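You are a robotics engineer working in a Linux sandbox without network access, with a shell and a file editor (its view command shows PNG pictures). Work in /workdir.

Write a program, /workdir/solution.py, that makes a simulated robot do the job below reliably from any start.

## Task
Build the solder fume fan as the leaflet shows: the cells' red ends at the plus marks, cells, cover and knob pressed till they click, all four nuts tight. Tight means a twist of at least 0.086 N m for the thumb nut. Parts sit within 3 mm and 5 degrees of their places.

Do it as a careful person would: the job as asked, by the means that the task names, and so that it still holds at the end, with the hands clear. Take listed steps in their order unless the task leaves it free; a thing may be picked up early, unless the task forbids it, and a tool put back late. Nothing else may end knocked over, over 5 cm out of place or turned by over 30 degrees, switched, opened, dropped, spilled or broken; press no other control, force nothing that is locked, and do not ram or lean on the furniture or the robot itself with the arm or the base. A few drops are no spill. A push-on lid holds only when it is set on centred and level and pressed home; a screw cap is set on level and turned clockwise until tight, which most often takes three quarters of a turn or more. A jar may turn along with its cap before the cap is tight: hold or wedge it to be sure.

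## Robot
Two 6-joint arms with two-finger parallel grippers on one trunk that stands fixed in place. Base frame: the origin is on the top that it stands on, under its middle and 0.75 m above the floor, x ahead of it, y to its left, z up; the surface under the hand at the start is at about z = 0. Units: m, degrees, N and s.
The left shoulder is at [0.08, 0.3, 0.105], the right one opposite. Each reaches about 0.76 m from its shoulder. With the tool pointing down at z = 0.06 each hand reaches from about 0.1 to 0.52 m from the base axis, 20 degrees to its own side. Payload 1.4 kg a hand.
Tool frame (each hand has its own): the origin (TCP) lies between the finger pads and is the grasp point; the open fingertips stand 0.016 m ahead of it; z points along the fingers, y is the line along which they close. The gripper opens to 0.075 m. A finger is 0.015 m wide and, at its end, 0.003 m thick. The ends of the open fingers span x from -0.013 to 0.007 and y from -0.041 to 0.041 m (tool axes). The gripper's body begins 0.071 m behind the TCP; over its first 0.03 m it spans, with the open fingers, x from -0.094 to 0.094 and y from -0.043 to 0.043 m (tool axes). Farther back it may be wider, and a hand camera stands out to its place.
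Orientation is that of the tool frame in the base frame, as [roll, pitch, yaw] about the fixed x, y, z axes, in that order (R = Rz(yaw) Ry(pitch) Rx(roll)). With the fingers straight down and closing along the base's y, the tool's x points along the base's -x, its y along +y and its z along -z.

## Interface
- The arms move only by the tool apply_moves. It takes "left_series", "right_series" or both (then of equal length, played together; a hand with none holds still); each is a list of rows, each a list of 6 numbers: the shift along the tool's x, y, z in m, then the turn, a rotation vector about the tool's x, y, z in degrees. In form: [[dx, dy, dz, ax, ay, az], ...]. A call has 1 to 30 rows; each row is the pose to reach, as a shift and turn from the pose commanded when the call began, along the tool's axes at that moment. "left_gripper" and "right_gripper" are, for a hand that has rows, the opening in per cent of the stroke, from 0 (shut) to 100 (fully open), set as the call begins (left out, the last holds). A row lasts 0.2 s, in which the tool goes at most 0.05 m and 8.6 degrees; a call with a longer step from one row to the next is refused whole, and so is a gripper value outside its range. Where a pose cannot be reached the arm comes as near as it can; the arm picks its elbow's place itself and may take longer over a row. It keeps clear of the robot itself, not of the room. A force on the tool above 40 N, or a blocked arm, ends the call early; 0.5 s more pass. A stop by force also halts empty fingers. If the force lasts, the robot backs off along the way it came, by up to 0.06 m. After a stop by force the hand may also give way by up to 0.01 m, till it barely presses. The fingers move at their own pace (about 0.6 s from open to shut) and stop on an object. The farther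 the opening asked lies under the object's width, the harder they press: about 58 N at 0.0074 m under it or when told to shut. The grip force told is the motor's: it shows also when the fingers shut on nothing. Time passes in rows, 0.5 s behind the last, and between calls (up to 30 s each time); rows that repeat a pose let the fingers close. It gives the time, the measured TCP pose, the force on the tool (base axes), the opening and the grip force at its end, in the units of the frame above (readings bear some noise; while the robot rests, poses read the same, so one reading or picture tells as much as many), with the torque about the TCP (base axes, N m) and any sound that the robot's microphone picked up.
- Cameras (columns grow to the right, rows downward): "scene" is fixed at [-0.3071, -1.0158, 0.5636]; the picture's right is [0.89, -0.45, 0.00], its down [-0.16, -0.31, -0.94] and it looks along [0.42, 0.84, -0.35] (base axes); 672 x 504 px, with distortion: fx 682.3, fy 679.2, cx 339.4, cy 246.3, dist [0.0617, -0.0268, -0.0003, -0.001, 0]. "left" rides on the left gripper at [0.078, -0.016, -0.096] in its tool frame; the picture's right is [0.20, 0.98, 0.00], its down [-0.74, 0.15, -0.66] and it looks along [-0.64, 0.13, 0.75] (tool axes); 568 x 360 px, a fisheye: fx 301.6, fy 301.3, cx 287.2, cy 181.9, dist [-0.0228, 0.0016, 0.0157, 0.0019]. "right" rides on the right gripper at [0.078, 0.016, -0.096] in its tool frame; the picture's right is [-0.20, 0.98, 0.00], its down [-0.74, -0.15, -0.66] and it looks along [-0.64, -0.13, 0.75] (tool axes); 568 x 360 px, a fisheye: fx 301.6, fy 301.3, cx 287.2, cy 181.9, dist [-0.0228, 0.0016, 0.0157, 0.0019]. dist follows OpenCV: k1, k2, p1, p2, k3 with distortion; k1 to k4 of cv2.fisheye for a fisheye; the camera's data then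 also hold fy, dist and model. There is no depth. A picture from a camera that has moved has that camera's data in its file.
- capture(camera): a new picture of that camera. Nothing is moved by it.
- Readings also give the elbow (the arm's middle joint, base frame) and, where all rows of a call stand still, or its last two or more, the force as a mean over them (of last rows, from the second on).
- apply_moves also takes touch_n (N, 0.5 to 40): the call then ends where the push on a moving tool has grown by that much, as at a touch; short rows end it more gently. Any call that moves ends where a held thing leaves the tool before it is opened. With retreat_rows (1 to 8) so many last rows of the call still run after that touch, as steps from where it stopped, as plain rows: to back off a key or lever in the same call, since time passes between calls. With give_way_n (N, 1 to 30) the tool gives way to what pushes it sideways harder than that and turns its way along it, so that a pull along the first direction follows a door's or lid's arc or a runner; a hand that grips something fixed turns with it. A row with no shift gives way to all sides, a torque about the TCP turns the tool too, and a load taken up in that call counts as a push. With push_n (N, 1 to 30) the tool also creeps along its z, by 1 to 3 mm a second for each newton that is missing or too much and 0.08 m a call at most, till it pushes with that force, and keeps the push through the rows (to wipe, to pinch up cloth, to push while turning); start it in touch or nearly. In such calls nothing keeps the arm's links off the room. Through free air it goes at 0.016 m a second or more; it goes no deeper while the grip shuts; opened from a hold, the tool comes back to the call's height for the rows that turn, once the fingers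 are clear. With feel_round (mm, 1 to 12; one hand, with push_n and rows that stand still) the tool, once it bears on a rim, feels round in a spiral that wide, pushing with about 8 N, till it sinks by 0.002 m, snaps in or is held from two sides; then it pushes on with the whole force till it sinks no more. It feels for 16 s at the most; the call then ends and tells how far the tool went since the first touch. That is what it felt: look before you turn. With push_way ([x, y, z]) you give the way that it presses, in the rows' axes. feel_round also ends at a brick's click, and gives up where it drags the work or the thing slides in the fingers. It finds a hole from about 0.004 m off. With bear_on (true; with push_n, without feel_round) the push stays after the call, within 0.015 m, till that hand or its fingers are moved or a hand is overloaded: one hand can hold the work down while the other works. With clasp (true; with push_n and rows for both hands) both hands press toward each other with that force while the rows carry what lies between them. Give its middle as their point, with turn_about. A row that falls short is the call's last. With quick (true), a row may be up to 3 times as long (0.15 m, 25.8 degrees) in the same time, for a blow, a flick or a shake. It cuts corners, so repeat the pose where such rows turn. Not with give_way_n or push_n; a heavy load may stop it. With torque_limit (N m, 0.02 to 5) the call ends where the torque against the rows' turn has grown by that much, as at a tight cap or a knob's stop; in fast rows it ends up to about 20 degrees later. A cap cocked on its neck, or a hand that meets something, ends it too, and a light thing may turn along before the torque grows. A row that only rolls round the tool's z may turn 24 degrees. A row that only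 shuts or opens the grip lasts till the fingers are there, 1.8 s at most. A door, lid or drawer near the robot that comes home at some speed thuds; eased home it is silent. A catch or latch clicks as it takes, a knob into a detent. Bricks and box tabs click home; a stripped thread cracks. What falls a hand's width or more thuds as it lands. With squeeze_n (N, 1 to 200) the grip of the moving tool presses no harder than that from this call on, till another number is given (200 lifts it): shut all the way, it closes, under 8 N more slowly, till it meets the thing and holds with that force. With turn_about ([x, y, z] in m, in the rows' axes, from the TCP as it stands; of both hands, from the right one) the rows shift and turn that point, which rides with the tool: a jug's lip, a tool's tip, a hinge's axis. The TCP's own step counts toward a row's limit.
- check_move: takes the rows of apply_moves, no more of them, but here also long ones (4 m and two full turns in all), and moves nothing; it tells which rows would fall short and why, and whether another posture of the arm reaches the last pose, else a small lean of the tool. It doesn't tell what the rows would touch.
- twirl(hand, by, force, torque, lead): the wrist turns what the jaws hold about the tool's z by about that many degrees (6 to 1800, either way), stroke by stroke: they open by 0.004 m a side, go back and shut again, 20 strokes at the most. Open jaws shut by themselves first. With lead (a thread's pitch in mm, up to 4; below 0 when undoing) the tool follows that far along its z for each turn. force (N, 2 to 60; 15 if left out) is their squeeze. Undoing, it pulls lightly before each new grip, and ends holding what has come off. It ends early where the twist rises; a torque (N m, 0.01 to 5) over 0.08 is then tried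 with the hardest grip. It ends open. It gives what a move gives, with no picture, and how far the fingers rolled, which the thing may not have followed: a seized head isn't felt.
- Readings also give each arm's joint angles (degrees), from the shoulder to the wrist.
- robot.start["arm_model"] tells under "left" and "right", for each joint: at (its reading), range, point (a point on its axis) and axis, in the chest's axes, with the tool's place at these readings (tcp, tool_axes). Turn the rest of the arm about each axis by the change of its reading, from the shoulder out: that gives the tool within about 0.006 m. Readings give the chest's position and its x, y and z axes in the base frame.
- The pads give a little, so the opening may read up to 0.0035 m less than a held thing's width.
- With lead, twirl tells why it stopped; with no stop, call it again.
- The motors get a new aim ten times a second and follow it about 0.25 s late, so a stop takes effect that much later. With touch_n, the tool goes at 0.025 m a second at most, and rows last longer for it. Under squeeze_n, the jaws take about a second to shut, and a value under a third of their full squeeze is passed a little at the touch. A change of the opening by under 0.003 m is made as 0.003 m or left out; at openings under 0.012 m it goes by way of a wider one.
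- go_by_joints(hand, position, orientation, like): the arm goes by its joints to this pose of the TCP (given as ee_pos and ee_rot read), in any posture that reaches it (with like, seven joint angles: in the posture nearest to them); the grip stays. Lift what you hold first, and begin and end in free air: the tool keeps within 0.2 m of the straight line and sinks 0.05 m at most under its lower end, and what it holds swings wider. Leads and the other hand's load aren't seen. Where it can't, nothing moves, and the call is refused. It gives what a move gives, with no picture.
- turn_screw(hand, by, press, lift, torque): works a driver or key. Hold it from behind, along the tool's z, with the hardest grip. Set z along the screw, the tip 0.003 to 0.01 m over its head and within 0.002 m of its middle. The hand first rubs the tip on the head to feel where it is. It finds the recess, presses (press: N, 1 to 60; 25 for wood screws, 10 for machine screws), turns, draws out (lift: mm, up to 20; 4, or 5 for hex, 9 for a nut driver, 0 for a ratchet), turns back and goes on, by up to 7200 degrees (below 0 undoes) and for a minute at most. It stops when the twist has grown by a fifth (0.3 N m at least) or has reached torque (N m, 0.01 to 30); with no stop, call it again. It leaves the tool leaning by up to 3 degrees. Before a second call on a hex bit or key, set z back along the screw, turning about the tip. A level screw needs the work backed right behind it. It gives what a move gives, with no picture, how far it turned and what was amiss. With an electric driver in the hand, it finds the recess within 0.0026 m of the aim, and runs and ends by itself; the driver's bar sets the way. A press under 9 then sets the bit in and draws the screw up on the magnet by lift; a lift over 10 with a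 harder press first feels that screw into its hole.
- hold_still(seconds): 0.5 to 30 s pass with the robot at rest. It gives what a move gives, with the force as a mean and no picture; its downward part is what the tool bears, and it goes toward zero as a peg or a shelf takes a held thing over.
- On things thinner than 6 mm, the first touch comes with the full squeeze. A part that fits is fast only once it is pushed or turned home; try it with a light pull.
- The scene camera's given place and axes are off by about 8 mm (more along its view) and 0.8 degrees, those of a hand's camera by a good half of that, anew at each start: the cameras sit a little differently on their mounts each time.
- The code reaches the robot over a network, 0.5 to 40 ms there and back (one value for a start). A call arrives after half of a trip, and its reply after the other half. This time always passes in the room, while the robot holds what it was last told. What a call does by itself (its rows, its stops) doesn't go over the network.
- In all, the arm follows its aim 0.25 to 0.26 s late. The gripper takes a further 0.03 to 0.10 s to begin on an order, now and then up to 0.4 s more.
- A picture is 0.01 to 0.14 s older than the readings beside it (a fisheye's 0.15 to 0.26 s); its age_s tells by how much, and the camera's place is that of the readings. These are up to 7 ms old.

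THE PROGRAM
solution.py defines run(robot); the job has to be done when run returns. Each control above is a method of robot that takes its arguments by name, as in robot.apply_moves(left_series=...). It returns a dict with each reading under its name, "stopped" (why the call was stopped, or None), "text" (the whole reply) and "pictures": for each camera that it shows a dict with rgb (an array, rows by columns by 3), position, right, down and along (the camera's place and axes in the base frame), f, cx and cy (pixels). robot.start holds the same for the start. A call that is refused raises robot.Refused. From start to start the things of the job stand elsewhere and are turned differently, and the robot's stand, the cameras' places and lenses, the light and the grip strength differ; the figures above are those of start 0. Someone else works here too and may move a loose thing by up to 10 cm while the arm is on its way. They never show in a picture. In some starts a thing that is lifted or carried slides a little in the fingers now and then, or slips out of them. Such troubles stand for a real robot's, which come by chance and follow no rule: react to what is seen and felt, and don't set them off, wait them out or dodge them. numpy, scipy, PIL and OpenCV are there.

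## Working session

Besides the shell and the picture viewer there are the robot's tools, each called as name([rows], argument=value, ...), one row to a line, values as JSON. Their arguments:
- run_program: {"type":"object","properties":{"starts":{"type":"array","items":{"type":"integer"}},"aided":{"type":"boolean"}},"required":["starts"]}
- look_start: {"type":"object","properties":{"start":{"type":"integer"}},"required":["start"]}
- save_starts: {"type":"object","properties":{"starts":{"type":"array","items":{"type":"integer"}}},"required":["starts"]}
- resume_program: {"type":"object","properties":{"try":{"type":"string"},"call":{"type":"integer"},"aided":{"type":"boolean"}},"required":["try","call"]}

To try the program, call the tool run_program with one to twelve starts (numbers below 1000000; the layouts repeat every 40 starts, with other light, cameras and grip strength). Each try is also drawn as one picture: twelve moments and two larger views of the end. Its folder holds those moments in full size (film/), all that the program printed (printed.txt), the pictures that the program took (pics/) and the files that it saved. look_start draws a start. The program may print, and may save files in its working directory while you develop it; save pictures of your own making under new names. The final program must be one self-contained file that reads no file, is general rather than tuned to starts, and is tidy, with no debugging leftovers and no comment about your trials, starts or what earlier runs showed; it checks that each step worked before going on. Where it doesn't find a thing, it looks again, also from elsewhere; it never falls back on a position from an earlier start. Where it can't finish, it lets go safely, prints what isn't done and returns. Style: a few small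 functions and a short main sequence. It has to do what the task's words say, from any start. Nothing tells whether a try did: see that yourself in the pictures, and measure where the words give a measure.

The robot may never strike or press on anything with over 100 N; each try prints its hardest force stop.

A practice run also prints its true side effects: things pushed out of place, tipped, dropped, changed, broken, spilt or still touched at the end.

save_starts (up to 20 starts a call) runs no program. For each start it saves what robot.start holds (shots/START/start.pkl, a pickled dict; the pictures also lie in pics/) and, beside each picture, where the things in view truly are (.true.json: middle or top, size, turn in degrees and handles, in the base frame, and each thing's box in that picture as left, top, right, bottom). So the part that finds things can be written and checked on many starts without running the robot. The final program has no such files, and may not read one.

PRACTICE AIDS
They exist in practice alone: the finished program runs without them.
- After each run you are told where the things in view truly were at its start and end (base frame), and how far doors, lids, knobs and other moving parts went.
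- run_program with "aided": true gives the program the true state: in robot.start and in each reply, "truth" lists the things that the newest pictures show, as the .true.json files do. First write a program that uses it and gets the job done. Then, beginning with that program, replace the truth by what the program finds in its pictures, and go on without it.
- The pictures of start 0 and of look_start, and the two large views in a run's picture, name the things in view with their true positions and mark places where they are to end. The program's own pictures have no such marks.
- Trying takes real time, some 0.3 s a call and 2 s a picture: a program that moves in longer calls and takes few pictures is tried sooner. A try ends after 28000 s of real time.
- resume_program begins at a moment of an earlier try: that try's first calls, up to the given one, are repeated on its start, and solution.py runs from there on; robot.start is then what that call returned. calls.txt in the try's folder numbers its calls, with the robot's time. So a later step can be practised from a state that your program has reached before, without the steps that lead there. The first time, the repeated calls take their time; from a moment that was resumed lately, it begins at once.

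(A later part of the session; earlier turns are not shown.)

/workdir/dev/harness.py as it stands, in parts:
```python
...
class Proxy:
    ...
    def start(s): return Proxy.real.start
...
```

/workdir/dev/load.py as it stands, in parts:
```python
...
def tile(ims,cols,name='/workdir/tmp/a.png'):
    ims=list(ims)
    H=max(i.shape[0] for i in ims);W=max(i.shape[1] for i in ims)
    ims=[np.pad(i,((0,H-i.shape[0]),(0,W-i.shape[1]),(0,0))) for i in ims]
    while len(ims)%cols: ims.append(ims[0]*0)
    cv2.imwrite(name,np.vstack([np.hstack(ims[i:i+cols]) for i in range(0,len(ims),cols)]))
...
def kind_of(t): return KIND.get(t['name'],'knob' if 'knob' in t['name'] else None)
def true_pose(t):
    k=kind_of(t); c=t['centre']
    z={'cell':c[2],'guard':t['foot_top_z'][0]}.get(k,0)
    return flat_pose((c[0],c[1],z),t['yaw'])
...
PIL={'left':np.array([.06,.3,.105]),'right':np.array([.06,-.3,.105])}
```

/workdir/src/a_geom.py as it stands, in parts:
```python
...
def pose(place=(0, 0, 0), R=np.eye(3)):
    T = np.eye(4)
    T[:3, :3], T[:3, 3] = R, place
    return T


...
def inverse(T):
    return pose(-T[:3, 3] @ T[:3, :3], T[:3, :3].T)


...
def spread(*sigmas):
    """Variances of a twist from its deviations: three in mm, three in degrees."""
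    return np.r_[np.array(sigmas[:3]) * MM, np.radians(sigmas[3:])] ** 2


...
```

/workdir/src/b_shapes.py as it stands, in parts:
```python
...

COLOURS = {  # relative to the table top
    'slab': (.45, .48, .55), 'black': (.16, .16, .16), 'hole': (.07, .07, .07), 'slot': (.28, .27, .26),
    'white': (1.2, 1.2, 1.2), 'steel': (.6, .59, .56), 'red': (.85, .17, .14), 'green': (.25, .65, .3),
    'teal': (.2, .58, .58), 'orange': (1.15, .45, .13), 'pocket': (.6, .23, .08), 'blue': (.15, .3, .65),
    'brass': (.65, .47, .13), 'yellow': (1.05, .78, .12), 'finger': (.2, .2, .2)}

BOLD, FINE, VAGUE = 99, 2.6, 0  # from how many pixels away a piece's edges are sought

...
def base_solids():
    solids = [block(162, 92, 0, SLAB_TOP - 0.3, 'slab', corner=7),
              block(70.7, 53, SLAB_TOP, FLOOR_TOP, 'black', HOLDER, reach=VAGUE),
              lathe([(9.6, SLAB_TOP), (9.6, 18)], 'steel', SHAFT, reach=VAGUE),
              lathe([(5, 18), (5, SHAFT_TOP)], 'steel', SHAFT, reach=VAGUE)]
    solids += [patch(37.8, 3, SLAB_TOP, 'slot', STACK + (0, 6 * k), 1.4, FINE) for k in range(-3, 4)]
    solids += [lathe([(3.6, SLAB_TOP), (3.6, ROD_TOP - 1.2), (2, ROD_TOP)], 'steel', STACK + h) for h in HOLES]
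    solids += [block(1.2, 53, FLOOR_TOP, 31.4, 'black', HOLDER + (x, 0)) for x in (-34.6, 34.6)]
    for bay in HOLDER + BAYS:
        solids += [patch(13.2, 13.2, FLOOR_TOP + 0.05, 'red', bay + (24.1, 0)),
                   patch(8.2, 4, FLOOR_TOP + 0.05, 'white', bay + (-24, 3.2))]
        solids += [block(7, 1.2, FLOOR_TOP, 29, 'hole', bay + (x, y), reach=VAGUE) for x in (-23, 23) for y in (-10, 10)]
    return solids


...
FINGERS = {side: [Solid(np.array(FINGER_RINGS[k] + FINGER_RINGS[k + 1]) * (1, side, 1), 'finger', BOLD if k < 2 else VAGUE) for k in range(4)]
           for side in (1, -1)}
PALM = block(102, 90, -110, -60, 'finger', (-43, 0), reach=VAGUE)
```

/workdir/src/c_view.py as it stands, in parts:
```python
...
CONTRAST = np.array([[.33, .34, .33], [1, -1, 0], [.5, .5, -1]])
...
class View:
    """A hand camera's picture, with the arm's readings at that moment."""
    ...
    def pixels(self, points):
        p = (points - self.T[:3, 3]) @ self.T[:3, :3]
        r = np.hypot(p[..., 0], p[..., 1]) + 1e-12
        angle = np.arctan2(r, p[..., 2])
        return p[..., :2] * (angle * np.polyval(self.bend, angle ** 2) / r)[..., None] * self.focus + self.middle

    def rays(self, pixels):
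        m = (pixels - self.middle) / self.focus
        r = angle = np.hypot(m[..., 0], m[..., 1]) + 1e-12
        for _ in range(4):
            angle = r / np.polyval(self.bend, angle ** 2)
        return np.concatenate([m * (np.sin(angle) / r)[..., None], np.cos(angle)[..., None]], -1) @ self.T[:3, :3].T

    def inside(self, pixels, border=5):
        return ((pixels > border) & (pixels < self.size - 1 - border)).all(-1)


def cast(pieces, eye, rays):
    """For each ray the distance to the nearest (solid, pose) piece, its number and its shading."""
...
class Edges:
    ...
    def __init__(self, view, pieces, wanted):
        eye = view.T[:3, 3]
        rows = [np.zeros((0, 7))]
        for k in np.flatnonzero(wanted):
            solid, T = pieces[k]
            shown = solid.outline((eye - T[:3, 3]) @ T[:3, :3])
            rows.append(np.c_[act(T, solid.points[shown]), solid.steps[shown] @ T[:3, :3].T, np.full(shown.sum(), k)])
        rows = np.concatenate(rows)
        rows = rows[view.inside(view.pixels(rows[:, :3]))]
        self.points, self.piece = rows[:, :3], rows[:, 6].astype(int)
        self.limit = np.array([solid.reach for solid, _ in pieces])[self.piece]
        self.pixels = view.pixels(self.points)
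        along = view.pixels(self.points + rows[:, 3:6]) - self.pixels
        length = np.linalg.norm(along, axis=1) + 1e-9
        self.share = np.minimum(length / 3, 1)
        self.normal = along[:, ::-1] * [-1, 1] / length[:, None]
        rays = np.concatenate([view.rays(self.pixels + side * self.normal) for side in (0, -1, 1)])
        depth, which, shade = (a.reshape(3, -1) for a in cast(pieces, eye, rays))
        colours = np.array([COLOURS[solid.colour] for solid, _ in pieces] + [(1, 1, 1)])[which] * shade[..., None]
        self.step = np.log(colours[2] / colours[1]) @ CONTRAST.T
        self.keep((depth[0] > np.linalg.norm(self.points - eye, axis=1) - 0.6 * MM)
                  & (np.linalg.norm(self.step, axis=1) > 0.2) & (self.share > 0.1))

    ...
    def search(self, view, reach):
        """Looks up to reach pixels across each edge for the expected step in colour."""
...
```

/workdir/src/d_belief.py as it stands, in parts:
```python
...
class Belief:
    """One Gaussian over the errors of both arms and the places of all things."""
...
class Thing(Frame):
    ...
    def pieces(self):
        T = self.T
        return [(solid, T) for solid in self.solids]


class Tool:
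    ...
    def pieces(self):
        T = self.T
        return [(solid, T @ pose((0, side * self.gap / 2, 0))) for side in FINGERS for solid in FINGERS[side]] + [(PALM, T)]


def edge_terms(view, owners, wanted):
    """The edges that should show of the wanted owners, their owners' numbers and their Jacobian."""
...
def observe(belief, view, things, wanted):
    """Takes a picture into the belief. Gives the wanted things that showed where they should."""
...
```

run_program(starts=[1,2,5,6,7,8,9,10], aided=true)

```text
start 1: the program ran to its end; ended at 50 s after 34 calls; force stops 0; side effects: none; picture: runs/010_start1/film.png
truly, at the start (base frame, m): fume fan base middle [0.255, -0.033, 0.037], turned 0.0 degrees; rubber spacer middle [0.469, -0.137, 0.005], turned -125.0 degrees; rubber spacer middle [0.097, 0.002, 0.005], turned 139.0 degrees; rubber spacer middle [0.097, -0.047, 0.005], turned 54.0 degrees; rubber spacer middle [0.049, -0.109, 0.005], turned 71.0 degrees; square fan middle [0.474, 0.077, 0.013], turned -57.0 degrees; filter frame middle [0.457, -0.029, 0.006], turned 17.0 degrees; carbon filter middle [0.392, -0.165, 0.005], turned -65.0 degrees; fan guard middle [0.365, 0.073, 0.016], turned -90.0 degrees; round cell middle [0.346, 0.171, 0.014], turned -90.0 degrees; round cell middle [0.254, 0.142, 0.009], turned -87.0 degrees; thumb nut middle [0.142, 0.25, 0.006], turned 16.0 degrees; thumb nut middle [0.243, 0.2, 0.006], turned 173.0 degrees; thumb nut middle [0.134, 0.185, 0.006], turned 23.0 degrees; thumb nut middle [0.194, 0.08, 0.006], turned -44.0 degrees; cell cover middle [0.295, -0.164, 0.012], turned -75.0 degrees
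truly, at the end (base frame, m): fume fan base middle [0.255, -0.033, 0.037], turned 0.0 degrees; rubber spacer middle [0.469, -0.137, 0.005], turned -125.0 degrees; rubber spacer middle [0.097, 0.002, 0.005], turned 139.0 degrees; rubber spacer middle [0.097, -0.047, 0.005], turned 54.0 degrees; rubber spacer middle [0.049, -0.109, 0.005], turned 71.0 degrees; square fan middle [0.474, 0.077, 0.013], turned -57.0 degrees; filter frame middle [0.457, -0.029, 0.006], turned 17.0 degrees; carbon filter middle [0.392, -0.165, 0.005], turned -65.0 degrees; fan guard middle [0.365, 0.073, 0.016], turned -90.0 degrees; round cell middle [0.346, 0.171, 0.014], turned -90.0 degrees; round cell middle [0.254, 0.142, 0.009], turned -87.0 degrees; thumb nut middle [0.142, 0.25, 0.006], turned 16.0 degrees; thumb nut middle [0.243, 0.2, 0.006], turned 173.0 degrees; thumb nut middle [0.134, 0.185, 0.006], turned 23.0 degrees; thumb nut middle [0.194, 0.08, 0.006], turned -44.0 degrees; cell cover middle [0.295, -0.164, 0.012], turned -75.0 degrees

start 2: the program ran to its end; ended at 51 s after 34 calls; force stops 0; side effects: none; picture: runs/010_start2/film.png
truly, at the start (base frame, m): fume fan base middle [0.266, -0.012, 0.037], turned -94.0 degrees; rubber spacer middle [0.456, -0.051, 0.005], turned -135.0 degrees; rubber spacer middle [0.145, -0.124, 0.005], turned -117.0 degrees; rubber spacer middle [0.165, 0.061, 0.005], turned 25.0 degrees; rubber spacer middle [0.377, -0.09, 0.005], turned -40.0 degrees; square fan middle [0.474, 0.105, 0.013], turned -61.0 degrees; filter frame middle [0.374, -0.017, 0.006], turned 20.0 degrees; carbon filter middle [0.061, -0.164, 0.005], turned 129.0 degrees; fan guard middle [0.365, 0.073, 0.016], turned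 -90.0 degrees; round cell middle [0.298, 0.19, 0.009], turned -53.0 degrees; round cell middle [0.384, 0.171, 0.014], turned 90.0 degrees; thumb nut middle [0.111, 0.169, 0.006], turned 130.0 degrees; thumb nut middle [0.209, 0.135, 0.006], turned -149.0 degrees; thumb nut middle [0.2, 0.173, 0.006], turned 87.0 degrees; thumb nut middle [0.282, 0.127, 0.006], turned -101.0 degrees; cell cover middle [0.348, -0.167, 0.012], turned -63.0 degrees
truly, at the end (base frame, m): fume fan base middle [0.266, -0.012, 0.037], turned -94.0 degrees; rubber spacer middle [0.456, -0.051, 0.005], turned -135.0 degrees; rubber spacer middle [0.145, -0.124, 0.005], turned -117.0 degrees; rubber spacer middle [0.165, 0.061, 0.005], turned 25.0 degrees; rubber spacer middle [0.377, -0.09, 0.005], turned -40.0 degrees; square fan middle [0.474, 0.105, 0.013], turned -61.0 degrees; filter frame middle [0.374, -0.017, 0.006], turned 20.0 degrees; carbon filter middle [0.061, -0.164, 0.005], turned 129.0 degrees; fan guard middle [0.365, 0.073, 0.016], turned -90.0 degrees; round cell middle [0.298, 0.19, 0.009], turned -53.0 degrees; round cell middle [0.384, 0.171, 0.014], turned 90.0 degrees; thumb nut middle [0.111, 0.169, 0.006], turned 130.0 degrees; thumb nut middle [0.209, 0.135, 0.006], turned -149.0 degrees; thumb nut middle [0.2, 0.173, 0.006], turned 87.0 degrees; thumb nut middle [0.282, 0.127, 0.006], turned -101.0 degrees; cell cover middle [0.348, -0.167, 0.012], turned -63.0 degrees

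start 5: the program ran to its end; ended at 51 s after 34 calls; force stops 0; side effects: none; picture: runs/010_start5/film.png
truly, at the start (base frame, m): fume fan base middle [0.257, -0.023, 0.037], turned -88.0 degrees; rubber spacer middle [0.072, -0.003, 0.005], turned 137.0 degrees; rubber spacer middle [0.182, -0.124, 0.005], turned -151.0 degrees; rubber spacer middle [0.394, -0.059, 0.005], turned 158.0 degrees; rubber spacer middle [0.497, -0.102, 0.005], turned -89.0 degrees; square fan middle [0.474, 0.132, 0.013], turned 171.0 degrees; filter frame middle [0.466, 0.007, 0.006], turned -88.0 degrees; carbon filter middle [0.137, 0.13, 0.005], turned 29.0 degrees; fan guard middle [0.369, 0.064, 0.016], turned -92.0 degrees; round cell middle [0.284, 0.173, 0.009], turned 57.0 degrees; round cell middle [0.391, 0.161, 0.014], turned 88.0 degrees; thumb nut middle [0.135, 0.052, 0.006], turned 22.0 degrees; thumb nut middle [0.233, 0.091, 0.006], turned -93.0 degrees; thumb nut middle [0.248, 0.179, 0.006], turned -150.0 degrees; thumb nut middle [0.271, 0.11, 0.006], turned 127.0 degrees; cell cover middle [0.339, -0.181, 0.012], turned 5.0 degrees
truly, at the end (base frame, m): fume fan base middle [0.257, -0.023, 0.037], turned -88.0 degrees; rubber spacer middle [0.072, -0.003, 0.005], turned 137.0 degrees; rubber spacer middle [0.182, -0.124, 0.005], turned -151.0 degrees; rubber spacer middle [0.394, -0.059, 0.005], turned 158.0 degrees; rubber spacer middle [0.497, -0.102, 0.005], turned -89.0 degrees; square fan middle [0.474, 0.132, 0.013], turned 171.0 degrees; filter frame middle [0.466, 0.007, 0.006], turned -88.0 degrees; carbon filter middle [0.137, 0.13, 0.005], turned 29.0 degrees; fan guard middle [0.369, 0.064, 0.016], turned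 -92.0 degrees; round cell middle [0.284, 0.173, 0.009], turned 57.0 degrees; round cell middle [0.391, 0.161, 0.014], turned 88.0 degrees; thumb nut middle [0.135, 0.052, 0.006], turned 22.0 degrees; thumb nut middle [0.233, 0.091, 0.006], turned -93.0 degrees; thumb nut middle [0.248, 0.179, 0.006], turned -150.0 degrees; thumb nut middle [0.271, 0.11, 0.006], turned 127.0 degrees; cell cover middle [0.339, -0.181, 0.012], turned 5.0 degrees

start 6: the program ran to its end; ended at 51 s after 34 calls; force stops 0; side effects: none; picture: runs/010_start6/film.png
truly, at the start (base frame, m): fume fan base middle [0.267, 0.004, 0.037], turned -90.0 degrees; rubber spacer middle [0.11, 0.067, 0.005], turned -142.0 degrees; rubber spacer middle [0.4, -0.005, 0.005], turned 88.0 degrees; rubber spacer middle [0.057, -0.079, 0.005], turned -17.0 degrees; rubber spacer middle [0.362, -0.106, 0.005], turned -11.0 degrees; square fan middle [0.472, 0.072, 0.013], turned -67.0 degrees; filter frame middle [0.144, -0.012, 0.006], turned 11.0 degrees; carbon filter middle [0.362, -0.187, 0.005], turned 167.0 degrees; fan guard middle [0.365, 0.073, 0.016], turned -90.0 degrees; round cell middle [0.346, 0.171, 0.014], turned -90.0 degrees; round cell middle [0.384, 0.171, 0.014], turned 90.0 degrees; thumb nut middle [0.061, 0.107, 0.006], turned -40.0 degrees; thumb nut middle [0.178, 0.118, 0.006], turned 103.0 degrees; thumb nut middle [0.174, 0.159, 0.006], turned 16.0 degrees; thumb nut middle [0.295, 0.118, 0.006], turned -79.0 degrees; cell cover middle [0.423, -0.079, 0.012], turned 79.0 degrees
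truly, at the end (base frame, m): fume fan base middle [0.267, 0.004, 0.037], turned -90.0 degrees; rubber spacer middle [0.11, 0.067, 0.005], turned -142.0 degrees; rubber spacer middle [0.4, -0.005, 0.005], turned 88.0 degrees; rubber spacer middle [0.057, -0.079, 0.005], turned -17.0 degrees; rubber spacer middle [0.362, -0.106, 0.005], turned -11.0 degrees; square fan middle [0.472, 0.072, 0.013], turned -67.0 degrees; filter frame middle [0.144, -0.012, 0.006], turned 11.0 degrees; carbon filter middle [0.362, -0.187, 0.005], turned 167.0 degrees; fan guard middle [0.365, 0.073, 0.016], turned -90.0 degrees; round cell middle [0.346, 0.171, 0.014], turned -90.0 degrees; round cell middle [0.384, 0.171, 0.014], turned 90.0 degrees; thumb nut middle [0.061, 0.107, 0.006], turned -40.0 degrees; thumb nut middle [0.178, 0.118, 0.006], turned 103.0 degrees; thumb nut middle [0.174, 0.159, 0.006], turned 16.0 degrees; thumb nut middle [0.295, 0.118, 0.006], turned -79.0 degrees; cell cover middle [0.423, -0.079, 0.012], turned 79.0 degrees

start 7: the program ran to its end; ended at 50 s after 34 calls; force stops 0; side effects: none; picture: runs/010_start7/film.png
truly, at the start (base frame, m): fume fan base middle [0.216, -0.004, 0.037], turned -138.0 degrees; rubber spacer middle [0.101, -0.141, 0.005], turned -22.0 degrees; rubber spacer middle [0.249, -0.232, 0.005], turned -104.0 degrees; rubber spacer middle [0.425, 0.022, 0.005], turned -165.0 degrees; rubber spacer middle [0.139, -0.201, 0.005], turned 80.0 degrees; square fan middle [0.465, 0.128, 0.013], turned -80.0 degrees; filter frame middle [0.404, -0.047, 0.006], turned -102.0 degrees; carbon filter middle [0.191, -0.186, 0.005], turned -58.0 degrees; fan guard middle [0.365, 0.073, 0.016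], turned -90.0 degrees; round cell middle [0.346, 0.171, 0.014], turned -90.0 degrees; round cell middle [0.384, 0.171, 0.014], turned 90.0 degrees; thumb nut middle [0.061, 0.101, 0.006], turned 161.0 degrees; thumb nut middle [0.22, 0.154, 0.006], turned -93.0 degrees; thumb nut middle [0.249, 0.195, 0.006], turned -68.0 degrees; thumb nut middle [0.3, 0.121, 0.006], turned -59.0 degrees; cell cover middle [0.414, -0.168, 0.012], turned -56.0 degrees
truly, at the end (base frame, m): fume fan base middle [0.216, -0.004, 0.037], turned -138.0 degrees; rubber spacer middle [0.101, -0.141, 0.005], turned -22.0 degrees; rubber spacer middle [0.249, -0.232, 0.005], turned -104.0 degrees; rubber spacer middle [0.425, 0.022, 0.005], turned -165.0 degrees; rubber spacer middle [0.139, -0.201, 0.005], turned 80.0 degrees; square fan middle [0.465, 0.128, 0.013], turned -80.0 degrees; filter frame middle [0.404, -0.047, 0.006], turned -102.0 degrees; carbon filter middle [0.191, -0.186, 0.005], turned -58.0 degrees; fan guard middle [0.365, 0.073, 0.016], turned -90.0 degrees; round cell middle [0.346, 0.171, 0.014], turned -90.0 degrees; round cell middle [0.384, 0.171, 0.014], turned 90.0 degrees; thumb nut middle [0.061, 0.101, 0.006], turned 161.0 degrees; thumb nut middle [0.22, 0.154, 0.006], turned -93.0 degrees; thumb nut middle [0.249, 0.195, 0.006], turned -68.0 degrees; thumb nut middle [0.3, 0.121, 0.006], turned -59.0 degrees; cell cover middle [0.414, -0.168, 0.012], turned -56.0 degrees

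start 8: the program ran to its end; ended at 51 s after 34 calls; force stops 0; side effects: none; picture: runs/010_start8/film.png
truly, at the start (base frame, m): fume fan base middle [0.166, -0.128, 0.037], turned 2.0 degrees; rubber spacer middle [0.278, -0.077, 0.005], turned -17.0 degrees; rubber spacer middle [0.421, -0.065, 0.005], turned 118.0 degrees; rubber spacer middle [0.086, 0.026, 0.005], turned -177.0 degrees; square fan middle [0.454, 0.019, 0.013], turned -89.0 degrees; filter frame middle [0.284, -0.014, 0.006], turned -106.0 degrees; carbon filter middle [0.466, -0.135, 0.005], turned -36.0 degrees; fan guard middle [0.373, 0.004, 0.016], turned -89.0 degrees; round cell middle [0.352, 0.101, 0.014], turned -89.0 degrees; round cell middle [0.39, 0.102, 0.014], turned 91.0 degrees; thumb nut middle [0.17, 0.181, 0.006], turned 4.0 degrees; thumb nut middle [0.201, 0.078, 0.006], turned 44.0 degrees; thumb nut middle [0.246, 0.135, 0.006], turned -66.0 degrees; thumb nut middle [0.176, -0.017, 0.006], turned -140.0 degrees; cell cover middle [0.323, -0.195, 0.012], turned -79.0 degrees; speed knob middle [0.218, 0.027, 0.008], turned 35.0 degrees
truly, at the end (base frame, m): fume fan base middle [0.166, -0.128, 0.037], turned 2.0 degrees; rubber spacer middle [0.278, -0.077, 0.005], turned -17.0 degrees; rubber spacer middle [0.421, -0.065, 0.005], turned 118.0 degrees; rubber spacer middle [0.086, 0.026, 0.005], turned -177.0 degrees; square fan middle [0.454, 0.019, 0.013], turned -89.0 degrees; filter frame middle [0.284, -0.014, 0.006], turned -106.0 degrees; carbon filter middle [0.466, -0.135, 0.005], turned -36.0 degrees; fan guard middle [0.373, 0.004, 0.016], turned -89.0 degrees; round cell middle [0.352, 0.101, 0.014], turned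 -89.0 degrees; round cell middle [0.39, 0.102, 0.014], turned 91.0 degrees; thumb nut middle [0.17, 0.181, 0.006], turned 4.0 degrees; thumb nut middle [0.201, 0.078, 0.006], turned 44.0 degrees; thumb nut middle [0.246, 0.135, 0.006], turned -66.0 degrees; thumb nut middle [0.176, -0.017, 0.006], turned -140.0 degrees; cell cover middle [0.323, -0.195, 0.012], turned -79.0 degrees; speed knob middle [0.218, 0.027, 0.008], turned 35.0 degrees

start 9: the program ran to its end; ended at 51 s after 34 calls; force stops 0; side effects: none; picture: runs/010_start9/film.png
truly, at the start (base frame, m): fume fan base middle [0.255, -0.037, 0.037], turned -85.0 degrees; rubber spacer middle [0.206, -0.171, 0.005], turned 145.0 degrees; rubber spacer middle [0.158, -0.044, 0.005], turned 51.0 degrees; rubber spacer middle [0.454, -0.151, 0.005], turned 163.0 degrees; rubber spacer middle [0.26, 0.14, 0.005], turned -135.0 degrees; square fan middle [0.451, 0.089, 0.013], turned -93.0 degrees; filter frame middle [0.469, -0.04, 0.006], turned -14.0 degrees; carbon filter middle [0.074, 0.085, 0.005], turned 104.0 degrees; fan guard middle [0.365, 0.073, 0.016], turned -90.0 degrees; round cell middle [0.346, 0.171, 0.014], turned -90.0 degrees; round cell middle [0.384, 0.171, 0.014], turned 90.0 degrees; thumb nut middle [0.189, 0.21, 0.006], turned -106.0 degrees; thumb nut middle [0.28, 0.077, 0.006], turned -79.0 degrees; thumb nut middle [0.219, 0.127, 0.006], turned 32.0 degrees; thumb nut middle [0.35, 0.002, 0.006], turned -104.0 degrees; cell cover middle [0.379, -0.166, 0.012], turned -102.0 degrees
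truly, at the end (base frame, m): fume fan base middle [0.255, -0.037, 0.037], turned -85.0 degrees; rubber spacer middle [0.206, -0.171, 0.005], turned 145.0 degrees; rubber spacer middle [0.158, -0.044, 0.005], turned 51.0 degrees; rubber spacer middle [0.454, -0.151, 0.005], turned 163.0 degrees; rubber spacer middle [0.26, 0.14, 0.005], turned -135.0 degrees; square fan middle [0.451, 0.089, 0.013], turned -93.0 degrees; filter frame middle [0.469, -0.04, 0.006], turned -14.0 degrees; carbon filter middle [0.074, 0.085, 0.005], turned 104.0 degrees; fan guard middle [0.365, 0.073, 0.016], turned -90.0 degrees; round cell middle [0.346, 0.171, 0.014], turned -90.0 degrees; round cell middle [0.384, 0.171, 0.014], turned 90.0 degrees; thumb nut middle [0.189, 0.21, 0.006], turned -106.0 degrees; thumb nut middle [0.28, 0.077, 0.006], turned -79.0 degrees; thumb nut middle [0.219, 0.127, 0.006], turned 32.0 degrees; thumb nut middle [0.35, 0.002, 0.006], turned -104.0 degrees; cell cover middle [0.379, -0.166, 0.012], turned -102.0 degrees

start 10: the program ran to its end; ended at 50 s after 34 calls; force stops 0; side effects: none; picture: runs/010_start10/film.png
truly, at the start (base frame, m): fume fan base middle [0.204, 0.078, 0.037], turned -90.0 degrees; rubber spacer middle [0.101, 0.101, 0.005], turned 127.0 degrees; rubber spacer middle [0.2, -0.119, 0.005], turned 35.0 degrees; rubber spacer middle [0.252, -0.102, 0.005], turned -139.0 degrees; rubber spacer middle [0.085, 0.148, 0.005], turned -32.0 degrees; square fan middle [0.422, 0.171, 0.013], turned -95.0 degrees; filter frame middle [0.42, 0.067, 0.006], turned -25.0 degrees; carbon filter middle [0.003, 0.164, 0.005], turned 78.0 degrees; fan guard middle [0.325, 0.132, 0.016], turned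 -93.0 degrees; round cell middle [0.31, 0.23, 0.014], turned -93.0 degrees; round cell middle [0.348, 0.229, 0.014], turned 87.0 degrees; thumb nut middle [0.052, 0.176, 0.006], turned 179.0 degrees; thumb nut middle [0.104, 0.19, 0.006], turned -81.0 degrees; thumb nut middle [0.172, 0.197, 0.006], turned -111.0 degrees; thumb nut middle [0.228, 0.25, 0.006], turned -72.0 degrees; cell cover middle [0.351, -0.089, 0.012], turned -68.0 degrees
truly, at the end (base frame, m): fume fan base middle [0.204, 0.078, 0.037], turned -90.0 degrees; rubber spacer middle [0.101, 0.101, 0.005], turned 127.0 degrees; rubber spacer middle [0.2, -0.119, 0.005], turned 35.0 degrees; rubber spacer middle [0.252, -0.102, 0.005], turned -139.0 degrees; rubber spacer middle [0.085, 0.148, 0.005], turned -32.0 degrees; square fan middle [0.422, 0.171, 0.013], turned -95.0 degrees; filter frame middle [0.42, 0.067, 0.006], turned -25.0 degrees; carbon filter middle [0.003, 0.164, 0.005], turned 78.0 degrees; fan guard middle [0.325, 0.132, 0.016], turned -93.0 degrees; round cell middle [0.31, 0.23, 0.014], turned -93.0 degrees; round cell middle [0.348, 0.229, 0.014], turned 87.0 degrees; thumb nut middle [0.052, 0.176, 0.006], turned 179.0 degrees; thumb nut middle [0.104, 0.19, 0.006], turned -81.0 degrees; thumb nut middle [0.172, 0.197, 0.006], turned -111.0 degrees; thumb nut middle [0.228, 0.25, 0.006], turned -72.0 degrees; cell cover middle [0.351, -0.089, 0.012], turned -68.0 degrees
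```

```bash
cd /workdir; cat >> dev/load.py <<'E'
def truth_of(s,extra=()):
    tr={}
    for f in glob.glob(f'/workdir/shots/{s%40}/pics/*.true.json'):
        for t in json.load(open(f))['things']: tr[(t['name'],tuple(t['centre'][:2]))]=t
    for t in extra: tr.setdefault((t['name'],tuple(t['centre'][:2])),t)
    return [t for t in tr.values() if kind_of(t)]
class FakeRobot: start=pickle.load(open('/workdir/shots/0/start.pkl','rb'))
def load_survey(path,arms):
    L=pickle.load(open(path,'rb'));views=[]
    for l in L:
        t=arms[l['side']].tool;t.q,t.play,t.gap=l['q'],l['play'],l['gap'];v=View(l['pic'],t);v.T=t.camera.T;v.side=l['side'];views.append(v)
    s=int(path.split('start')[1].split('/')[0])
    return views,truth_of(s,[t for l in L for t in l.get('truth') or []])
E
cat > dev/t_col.py <<'E'
from load import *
stat={};offs={}
for path in sorted(glob.glob('/workdir/runs/*/survey.pkl')):
    B=Belief();arms={s:Arm(FakeRobot,s,B) for s in PIL};views,tr=load_survey(path,arms);things=[]
    for t in tr:
        th=Thing(B,kind_of(t)); th.put(None,true_pose(t),spread(1,1,.15 if th.kind not in('cell','guard') else 1,.15,.15,1)); things.append(th)
    P0=B.P.copy()
    for p in range(3):
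        B.P=P0.copy()
        n=[len(observe(B,v,things,things)) for v in views]
    print(path[14:-11],n,np.array([v.scores[v.tool][0] for v in views])[[0,8]],[B.x[a.tool.errors][:6] for a in arms.values()])
    for v in views:
        good=observe(B,v,things,things)
        px=np.stack(np.meshgrid(np.arange(2,568,3),np.arange(2,360,3)),-1).reshape(-1,2);rays=v.rays(px)
        pcs=v.tool.pieces()+[p for t in things for p in t.pieces()];own=[None]*9+[t for t in things for p in t.solids]
        d,w,sh=cast(pcs,v.T[:3,3],rays);rgb=v.rgb[px[:,1],px[:,0]]
        k=(w<0)&(rays[:,2]<-.6);c=rgb[k];b=c.sum(1);lo,hi=np.percentile(b,[50,85]);white=np.median(c[(b>lo)&(b<hi)],0)
        o=np.log((rgb+4)/(white+4))@CONTRAST.T
        stat.setdefault(('table','',1),[]).append(o[k][::5])
        for i in set(w):
            if i>=9 and own[i] in good:
                for top in (0,1): stat.setdefault((own[i].kind,pcs[i][0].colour,top),[]).append(o[(w==i)&((sh>.9)==top)&(d<.33)])
        E,ow,J=edge_terms(v,[v.tool]+things,good);E.search(v,np.full(len(ow),2.5))
        for i in set(E.piece):
            k=(E.piece==i)&(E.strength>.5);cen=v.pixels(act(pcs[i][1],pcs[i][0].centre));sg=np.sign(((E.pixels[k]-cen)*E.normal[k]).sum(1))
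            dist=np.linalg.norm(E.points[k]-v.T[:3,3],axis=1)
            offs.setdefault((own[i].kind,own[i].solids.index(pcs[i][0]),pcs[i][0].colour),[]).append(np.c_[E.offset[k]*sg,dist])
for k in sorted(stat):
    a=np.concatenate(stat[k])
    if len(a)>50: print(k,len(a),*[np.percentile(a[:,j],[10,50,90]) for j in range(3)], np.log(COLOURS.get(k[1],(1,1,1)))@CONTRAST.T if k[2] else '')
for k in sorted(offs):
    a=np.concatenate(offs[k]);print(k,'%.2f/%.2f'%(np.median(a[a[:,1]<.27,0]),np.median(a[a[:,1]>.27,0])),end=' ')
E
cd dev; time python3 t_col.py
```

```text
007_start0 [5, 8, 9, 12, 13, 15, 14, 10, 4, 7, 9, 12, 15, 12, 15, 7] [0.91 0.93] [array([ 0.5 ,  0.18, -0.36, -0.11, -1.24,  1.92]), array([ 0.4 ,  0.22, -0.34, -2.11, -1.71, -3.02])]
010_start1 [7, 9, 11, 12, 13, 12, 15, 12, 7, 8, 10, 10, 14, 11, 11, 6] [0.92 0.93] [array([ 0.53,  0.57, -0.83,  0.29, -0.85, -0.18]), array([ 0.47,  0.29,  0.08, -0.89, -1.84,  2.62])]
010_start10 [6, 8, 8, 9, 14, 10, 12, 10, 1, 3, 7, 6, 10, 13, 13, 5] [0.87 0.95] [array([ 0.98, -0.85,  1.38,  6.03, -1.76,  0.68]), array([-0.22,  0.06,  1.21, -2.21,  0.76, -2.7 ])]
010_start2 [8, 10, 10, 13, 12, 15, 14, 11, 6, 9, 11, 5, 9, 12, 14, 7] [0.93 0.95] [array([ 0.27,  0.06,  0.62,  1.55, -1.46,  3.  ]), array([-0.48, -0.22,  0.28,  4.36,  1.33,  3.16])]
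010_start5 [7, 7, 9, 13, 13, 10, 12, 10, 5, 10, 12, 9, 9, 14, 12, 5] [0.94 0.92] [array([-0.43,  0.37, -0.12, -0.21,  1.68, -2.31]), array([-0.28,  0.07,  0.48,  0.36,  0.83,  2.79])]
010_start6 [8, 10, 10, 11, 13, 12, 13, 10, 6, 10, 10, 10, 11, 12, 13, 4] [0.95 0.93] [array([ 0.29, -0.1 , -0.16,  1.82, -0.67, -2.53]), array([ 0.46,  0.26, -0.07, -0.59, -1.17,  1.04])]
010_start7 [8, 9, 12, 10, 13, 9, 12, 8, 3, 9, 12, 12, 15, 9, 12, 6] [0.87 0.95] [array([-0.63, -0.16,  0.51, -6.28,  1.18,  2.43]), array([-0.05,  0.36,  0.4 , -3.29,  0.63, -3.27])]
010_start8 [5, 10, 10, 15, 13, 16, 15, 7, 6, 8, 11, 14, 14, 12, 13, 11] [0.9  0.97] [array([-0.06,  1.1 , -0.19, -2.81, -0.21,  2.51]), array([ 0.58,  0.29,  0.54, -5.31, -1.07, -1.8 ])]
010_start9 [9, 10, 11, 9, 12, 14, 15, 10, 5, 9, 10, 13, 15, 10, 13, 13] [0.93 0.99] [array([ 0.11,  0.08,  0.03,  3.96, -0.7 ,  0.68]), array([-0.62,  0.73, -0.03, -0.48,  2.21,  2.7 ])]
('base', 'black', 0) 6207 [-2.78 -1.94 -1.1 ] [-0.08  0.01  0.37] [-0.17 -0.01  0.22] 
('base', 'black', 1) 19823 [-1.63 -1.13 -0.83] [-0.04  0.01  0.08] [-0.09 -0.04  0.04] [-1.83  0.    0.  ]
('base', 'hole', 0) 2325 [-2.71 -1.75 -1.01] [-0.05  0.04  0.34] [-0.13 -0.01  0.17] 
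('base', 'hole', 1) 470 [-1.77 -1.07 -0.53] [-0.06  0.    0.36] [-0.13 -0.04  0.19] [-2.66  0.    0.  ]
('base', 'red', 1) 1931 [-1.17 -0.7  -0.11] [0.24 0.65 0.88] [0.09 0.32 0.47] [-1.3   1.61  1.  ]
('base', 'slab', 0) 7474 [-1.51 -1.06 -0.64] [-0.08 -0.04  0.  ] [-0.14 -0.08 -0.  ] 
('base', 'slab', 1) 55734 [-0.95 -0.55 -0.33] [-0.09 -0.06 -0.03] [-0.2  -0.15 -0.09] [-0.71 -0.06 -0.17]
('base', 'slot', 1) 5102 [-1.37 -0.93 -0.66] [-0.07 -0.03  0.01] [-0.15 -0.1  -0.04] [-1.31  0.04  0.06]
('base', 'steel', 0) 5783 [-1.19 -0.77 -0.37] [-0.08 -0.01  0.04] [-0.15 -0.02  0.07] 
('base', 'steel', 1) 428 [-0.82 -0.47  0.  ] [-0.03  0.01  0.04] [-0.07 -0.01  0.05] [-0.54  0.02  0.06]
('base', 'white', 1) 427 [-0.64 -0.16  0.19] [-0.03 -0.01  0.03] [-0.09 -0.05  0.02] [0.18 0.   0.  ]
('cell', 'green', 0) 4446 [-1.38 -0.91 -0.6 ] [-0.71 -0.52 -0.02] [0.04 0.15 0.46] 
('cell', 'green', 1) 6480 [-1.05 -0.55 -0.25] [-0.72 -0.6  -0.34] [0.02 0.08 0.2 ] [-1.   -0.96  0.3 ]
('cell', 'red', 0) 1319 [-1.54 -0.99 -0.58] [0.23 0.72 1.17] [0.24 0.63 0.93] 
('cell', 'red', 1) 1466 [-1.27 -0.68 -0.26] [0.47 0.93 1.18] [0.32 0.6  0.76] [-1.3   1.61  1.  ]
('cover', 'teal', 0) 6494 [-1.62 -1.14 -0.67] [-0.61 -0.43 -0.15] [-0.31 -0.21 -0.06] 
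('cover', 'teal', 1) 21324 [-0.97 -0.6  -0.36] [-0.85 -0.74 -0.57] [-0.47 -0.41 -0.32] [-0.9  -1.06 -0.53]
('fan', 'black', 0) 2796 [-2.13 -1.62 -1.03] [-0.02  0.02  0.08] [-0.01  0.05  0.18] 
('fan', 'black', 1) 5075 [-2.85 -1.58 -1.05] [-0.05  0.01  0.07] [-0.11 -0.02  0.08] [-1.83  0.    0.  ]
('fan', 'hole', 1) 83 [-2.89 -2.1  -1.62] [-0.04  0.04  0.13] [-0.04  0.05  0.15] [-2.66  0.    0.  ]
('fan', 'white', 1) 462 [-0.51  0.17  0.24] [-0.01  0.    0.04] [-0.03 -0.01  0.08] [0.18 0.   0.  ]
('filter', 'black', 0) 582 [-2.24 -1.6  -0.86] [-0.02  0.02  0.08] [-0.03  0.04  0.16] 
('filter', 'black', 1) 3490 [-1.51 -1.1  -0.91] [-0.02  0.01  0.05] [-0.07 -0.03  0.03] [-1.83  0.    0.  ]
('frame', 'hole', 1) 183 [-1.98 -1.38 -0.94] [0.72 0.88 1.32] [1.03 1.47 1.81] [-2.66  0.    0.  ]
('frame', 'orange', 0) 2417 [-1.62 -1.1  -0.65] [0.25 0.57 0.71] [0.25 0.74 1.09] 
('frame', 'orange', 1) 5744 [-0.8  -0.5  -0.29] [0.52 0.64 0.7 ] [0.62 0.9  1.11] [-0.9   0.94  1.71]
('frame', 'pocket', 1) 4850 [-1.69 -0.72 -0.27] [0.09 0.42 0.87] [0.07 0.44 1.26] [-1.5   0.96  1.54]
('guard', 'hole', 1) 271 [-1.03 -0.3   0.23] [-0.01  0.03  0.11] [-0.02  0.05  0.24] [-2.66  0.    0.  ]
('guard', 'slot', 1) 3695 [-0.93 -0.25  0.22] [-0.01  0.02  0.09] [-0.03  0.04  0.18] [-1.31  0.04  0.06]
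('guard', 'white', 0) 1454 [-1.02 -0.56  0.02] [-0.    0.06  0.16] [-0.01  0.12  0.34] 
('guard', 'white', 1) 14211 [-0.5   0.14  0.36] [-0.01  0.01  0.05] [-0.04  0.01  0.09] [0.18 0.   0.  ]
('knob', 'yellow', 0) 229 [-1.44 -1.01 -0.47] [0.09 0.2  0.25] [0.25 0.95 1.41] 
('knob', 'yellow', 1) 242 [-0.6  -0.22 -0.06] [0.12 0.19 0.23] [0.41 1.05 1.4 ] [-0.77  0.3   2.02]
('nut', 'brass', 0) 1466 [-1.31 -0.88 -0.55] [0.09 0.2  0.27] [0.25 0.66 1.09] 
('nut', 'brass', 1) 4026 [-1.18 -0.52  0.22] [0.09 0.23 0.28] [0.44 0.89 1.12] [-1.07  0.32  1.45]
('nut', 'hole', 1) 221 [-2.24 -1.51 -0.65] [0.24 0.36 0.57] [0.95 1.48 1.87] [-2.66  0.    0.  ]
('spacer', 'blue', 0) 820 [-1.68 -1.17 -0.64] [-0.56 -0.29 -0.07] [-0.89 -0.58 -0.18] 
('spacer', 'blue', 1) 1479 [-1.05 -0.68 -0.39] [-0.5  -0.42 -0.19] [-0.82 -0.74 -0.41] [-1.18 -0.69 -1.12]
('spacer', 'hole', 1) 180 [-2.21 -1.52 -1.01] [-0.97 -0.67 -0.45] [-1.4  -1.05 -0.81] [-2.66  0.    0.  ]
('table', '', 1) 273154 [-0.96 -0.13  0.14] [-0.22 -0.    0.04] [-0.04  0.    0.09] [0. 0. 0.]
('base', 0, 'slab') -0.03/-0.04 ('base', 4, 'slot') 0.02/0.05 ('base', 5, 'slot') -0.01/-0.00 ('base', 6, 'slot') -0.01/0.00 ('base', 7, 'slot') 0.00/-0.00 ('base', 8, 'slot') 0.00/-0.00 ('base', 9, 'slot') -0.00/0.00 ('base', 10, 'slot') 0.02/0.05 ('base', 11, 'steel') -0.03/0.04 ('base', 12, 'steel') -0.04/0.04 ('base', 13, 'steel') 0.03/0.07 ('base', 14, 'steel') -0.07/0.08 ('base', 15, 'black') 0.44/0.35 ('base', 16, 'black') 0.40/0.43 ('base', 17, 'red') -0.20/-0.18 ('base', 18, 'white') -0.28/-0.04 ('base', 23, 'red') -0.20/-0.16 ('base', 24, 'white') -0.21/-0.05 ('cell', 0, 'green') -0.03/0.15 ('cell', 1, 'red') -0.14/-0.05 ('cover', 0, 'teal') -0.02/-0.00 ('fan', 0, 'black') -0.02/-0.03 ('fan', 1, 'white') -0.44/-0.27 ('fan', 2, 'hole') 0.84/1.14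 ('fan', 3, 'hole') nan/1.28 ('fan', 4, 'hole') 0.03/0.27 ('fan', 5, 'hole') 0.14/0.16 ('filter', 0, 'black') -0.03/-0.16 ('frame', 0, 'orange') 0.02/0.02 ('frame', 1, 'pocket') 0.04/0.02 ('frame', 2, 'hole') -0.11/-0.01 ('frame', 3, 'hole') -0.10/-0.08 ('frame', 4, 'hole') -0.13/-0.25 ('frame', 5, 'hole') -0.27/-0.05 ('guard', 0, 'white') -0.16/0.19 ('guard', 1, 'hole') -0.21/-0.28 ('guard', 2, 'hole') -0.24/-0.09 ('guard', 3, 'hole') -0.32/-0.16 ('guard', 4, 'hole') -0.18/-0.08 ('guard', 5, 'slot') 1.63/1.16 ('guard', 6, 'white') 0.96/0.45 ('guard', 7, 'slot') 1.22/0.79 ('guard', 8, 'white') 0.93/0.37 ('guard', 9, 'slot') 1.05/0.54 ('guard', 10, 'white') 0.68/0.22 ('guard', 11, 'slot') 0.82/0.48 ('guard', 12, 'white') 0.15/-0.19 ('knob', 0, 'yellow') -0.35/-0.31 ('nut', 0, 'brass') -0.09/0.07 ('nut', 2, 'hole') 0.02/0.09 ('spacer', 0, 'blue') 0.09/-0.09 ('spacer', 1, 'hole') -0.03/-0.22 
numpy/_core/fromnumeric.py:3860: RuntimeWarning: Mean of empty slice.
  return _methods._mean(a, axis=axis, dtype=dtype,
numpy/_core/_methods.py:144: RuntimeWarning: invalid value encountered in scalar divide
  ret = ret.dtype.type(ret / rcount)

real	1m40.586s
user	1m41.549s
sys	0m0.617s
```

```bash
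cd /workdir; python3 - <<'E'
s=open('src/b_shapes.py').read()
a=s.index("COLOURS = {");b=s.index("BOLD, FINE")
s=s[:a]+'''COLOURS = {  # logarithms, against the table top: brightness, red over green, yellow over blue
    'table': (0, 0, 0), 'slab': (-.55, -.06, -.15), 'slot': (-1.1, -.03, -.1), 'steel': (-.55, 0, 0),
    'black': (-1.35, 0, 0), 'finger': (-1.5, 0, 0), 'white': (.17, 0, 0), 'hole': (-2, np.nan, np.nan),
    'red': (-.68, .85, .5), 'green': (-.55, -.62, .08), 'teal': (-.6, -.74, -.41), 'blue': (-.68, -.42, -.74),
    'orange': (-.48, .64, .92), 'pocket': (-1, .55, .7), 'brass': (-.55, .23, .9), 'yellow': (-.22, .19, 1.15)}
'''+s[b:]
s=s.replace("FLOOR_TOP, 29, 'hole'","FLOOR_TOP, 29, 'black'")
open('src/b_shapes.py','w').write(s)
s=open('src/c_view.py').read()
s=s.replace('''        colours = np.array([COLOURS[solid.colour] for solid, _ in pieces] + [(1, 1, 1)])[which] * shade[..., None]
        self.step = np.log(colours[2] / colours[1]) @ CONTRAST.T
''','''        colours = np.array([COLOURS[solid.colour] for solid, _ in pieces] + [COLOURS['table']])[which]
        colours[..., 0] += np.log(shade)
        self.step = np.nan_to_num(colours[2] - colours[1])
''')
open('src/c_view.py','w').write(s)
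E
cat >> dev/load.py <<'E'
def rect(views,T,half,res=.25,power=6):
    g=np.arange(-half,half,res)*MM;X,Y=np.meshgrid(g,-g);P=act(T,np.stack([X,Y,0*X],-1));acc=0;W=1e-12
    for v in views:
        px=v.pixels(P);e=v.T[:3,3];d=np.linalg.norm(P-e,axis=-1);s=slice(None,None,8)
        Tt=v.T@inverse(v.tool.camera.local);pcs=[(so,Tt@pose((0,sd*v.gap/2,0))) for sd in FINGERS for so in FINGERS[sd]]+[(PALM,Tt)]
        free=np.isinf(cast(pcs,e,((P-e)/d[...,None])[s,s].reshape(-1,3))[0]).reshape(d[s,s].shape)
        free=cv2.resize(cv2.erode(free.astype(np.uint8),np.ones((3,3))),d.shape[::-1])
        w=(v.inside(px)*free*(.2/d)**power)[...,None];acc=acc+w*cv2.remap(v.rgb,px.astype(np.float32),None,cv2.INTER_CUBIC);W=W+w
    im=(255*np.clip(acc/W/210,0,1)**.65).astype(np.uint8)[:,:,::-1].copy()
    for k in np.arange(-(half//10)*10,half,10): 
        i=int((k+half)/res);im[i,:6]=im[:6,i]=(0,0,255)
    return im
def calibrated(path):
    B=Belief();arms={s:Arm(FakeRobot,s,B) for s in PIL};views,tr=load_survey(path,arms);things=[]
    for t in tr:
        th=Thing(B,kind_of(t)); th.put(None,true_pose(t),spread(1,1,.15,.15,.15,1)); things.append(th)
    P0=B.P.copy()
    for p in range(3):
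        B.P=P0.copy()
        for v in views: observe(B,v,things,things)
    return B,arms,views,things
E
cat > dev/t.py <<'E'
from load import *
B,arms,views,things=calibrated('/workdir/runs/010_start8/survey.pkl')
K={t.kind:t for t in things}
ims=[rect(views,K[k].T@pose((x*MM,y*MM,z*MM)),45) for k,x,y,z in (('guard',0,0,5),('fan',0,0,25),('frame',0,0,12),('knob',0,0,15),('cover',0,0,24),('base',-40,0,18),('base',-40,0,30),('base',4,-34,27))]
tile(ims,4)
E
cd dev; python3 t.py
```

```text
(no output)
```

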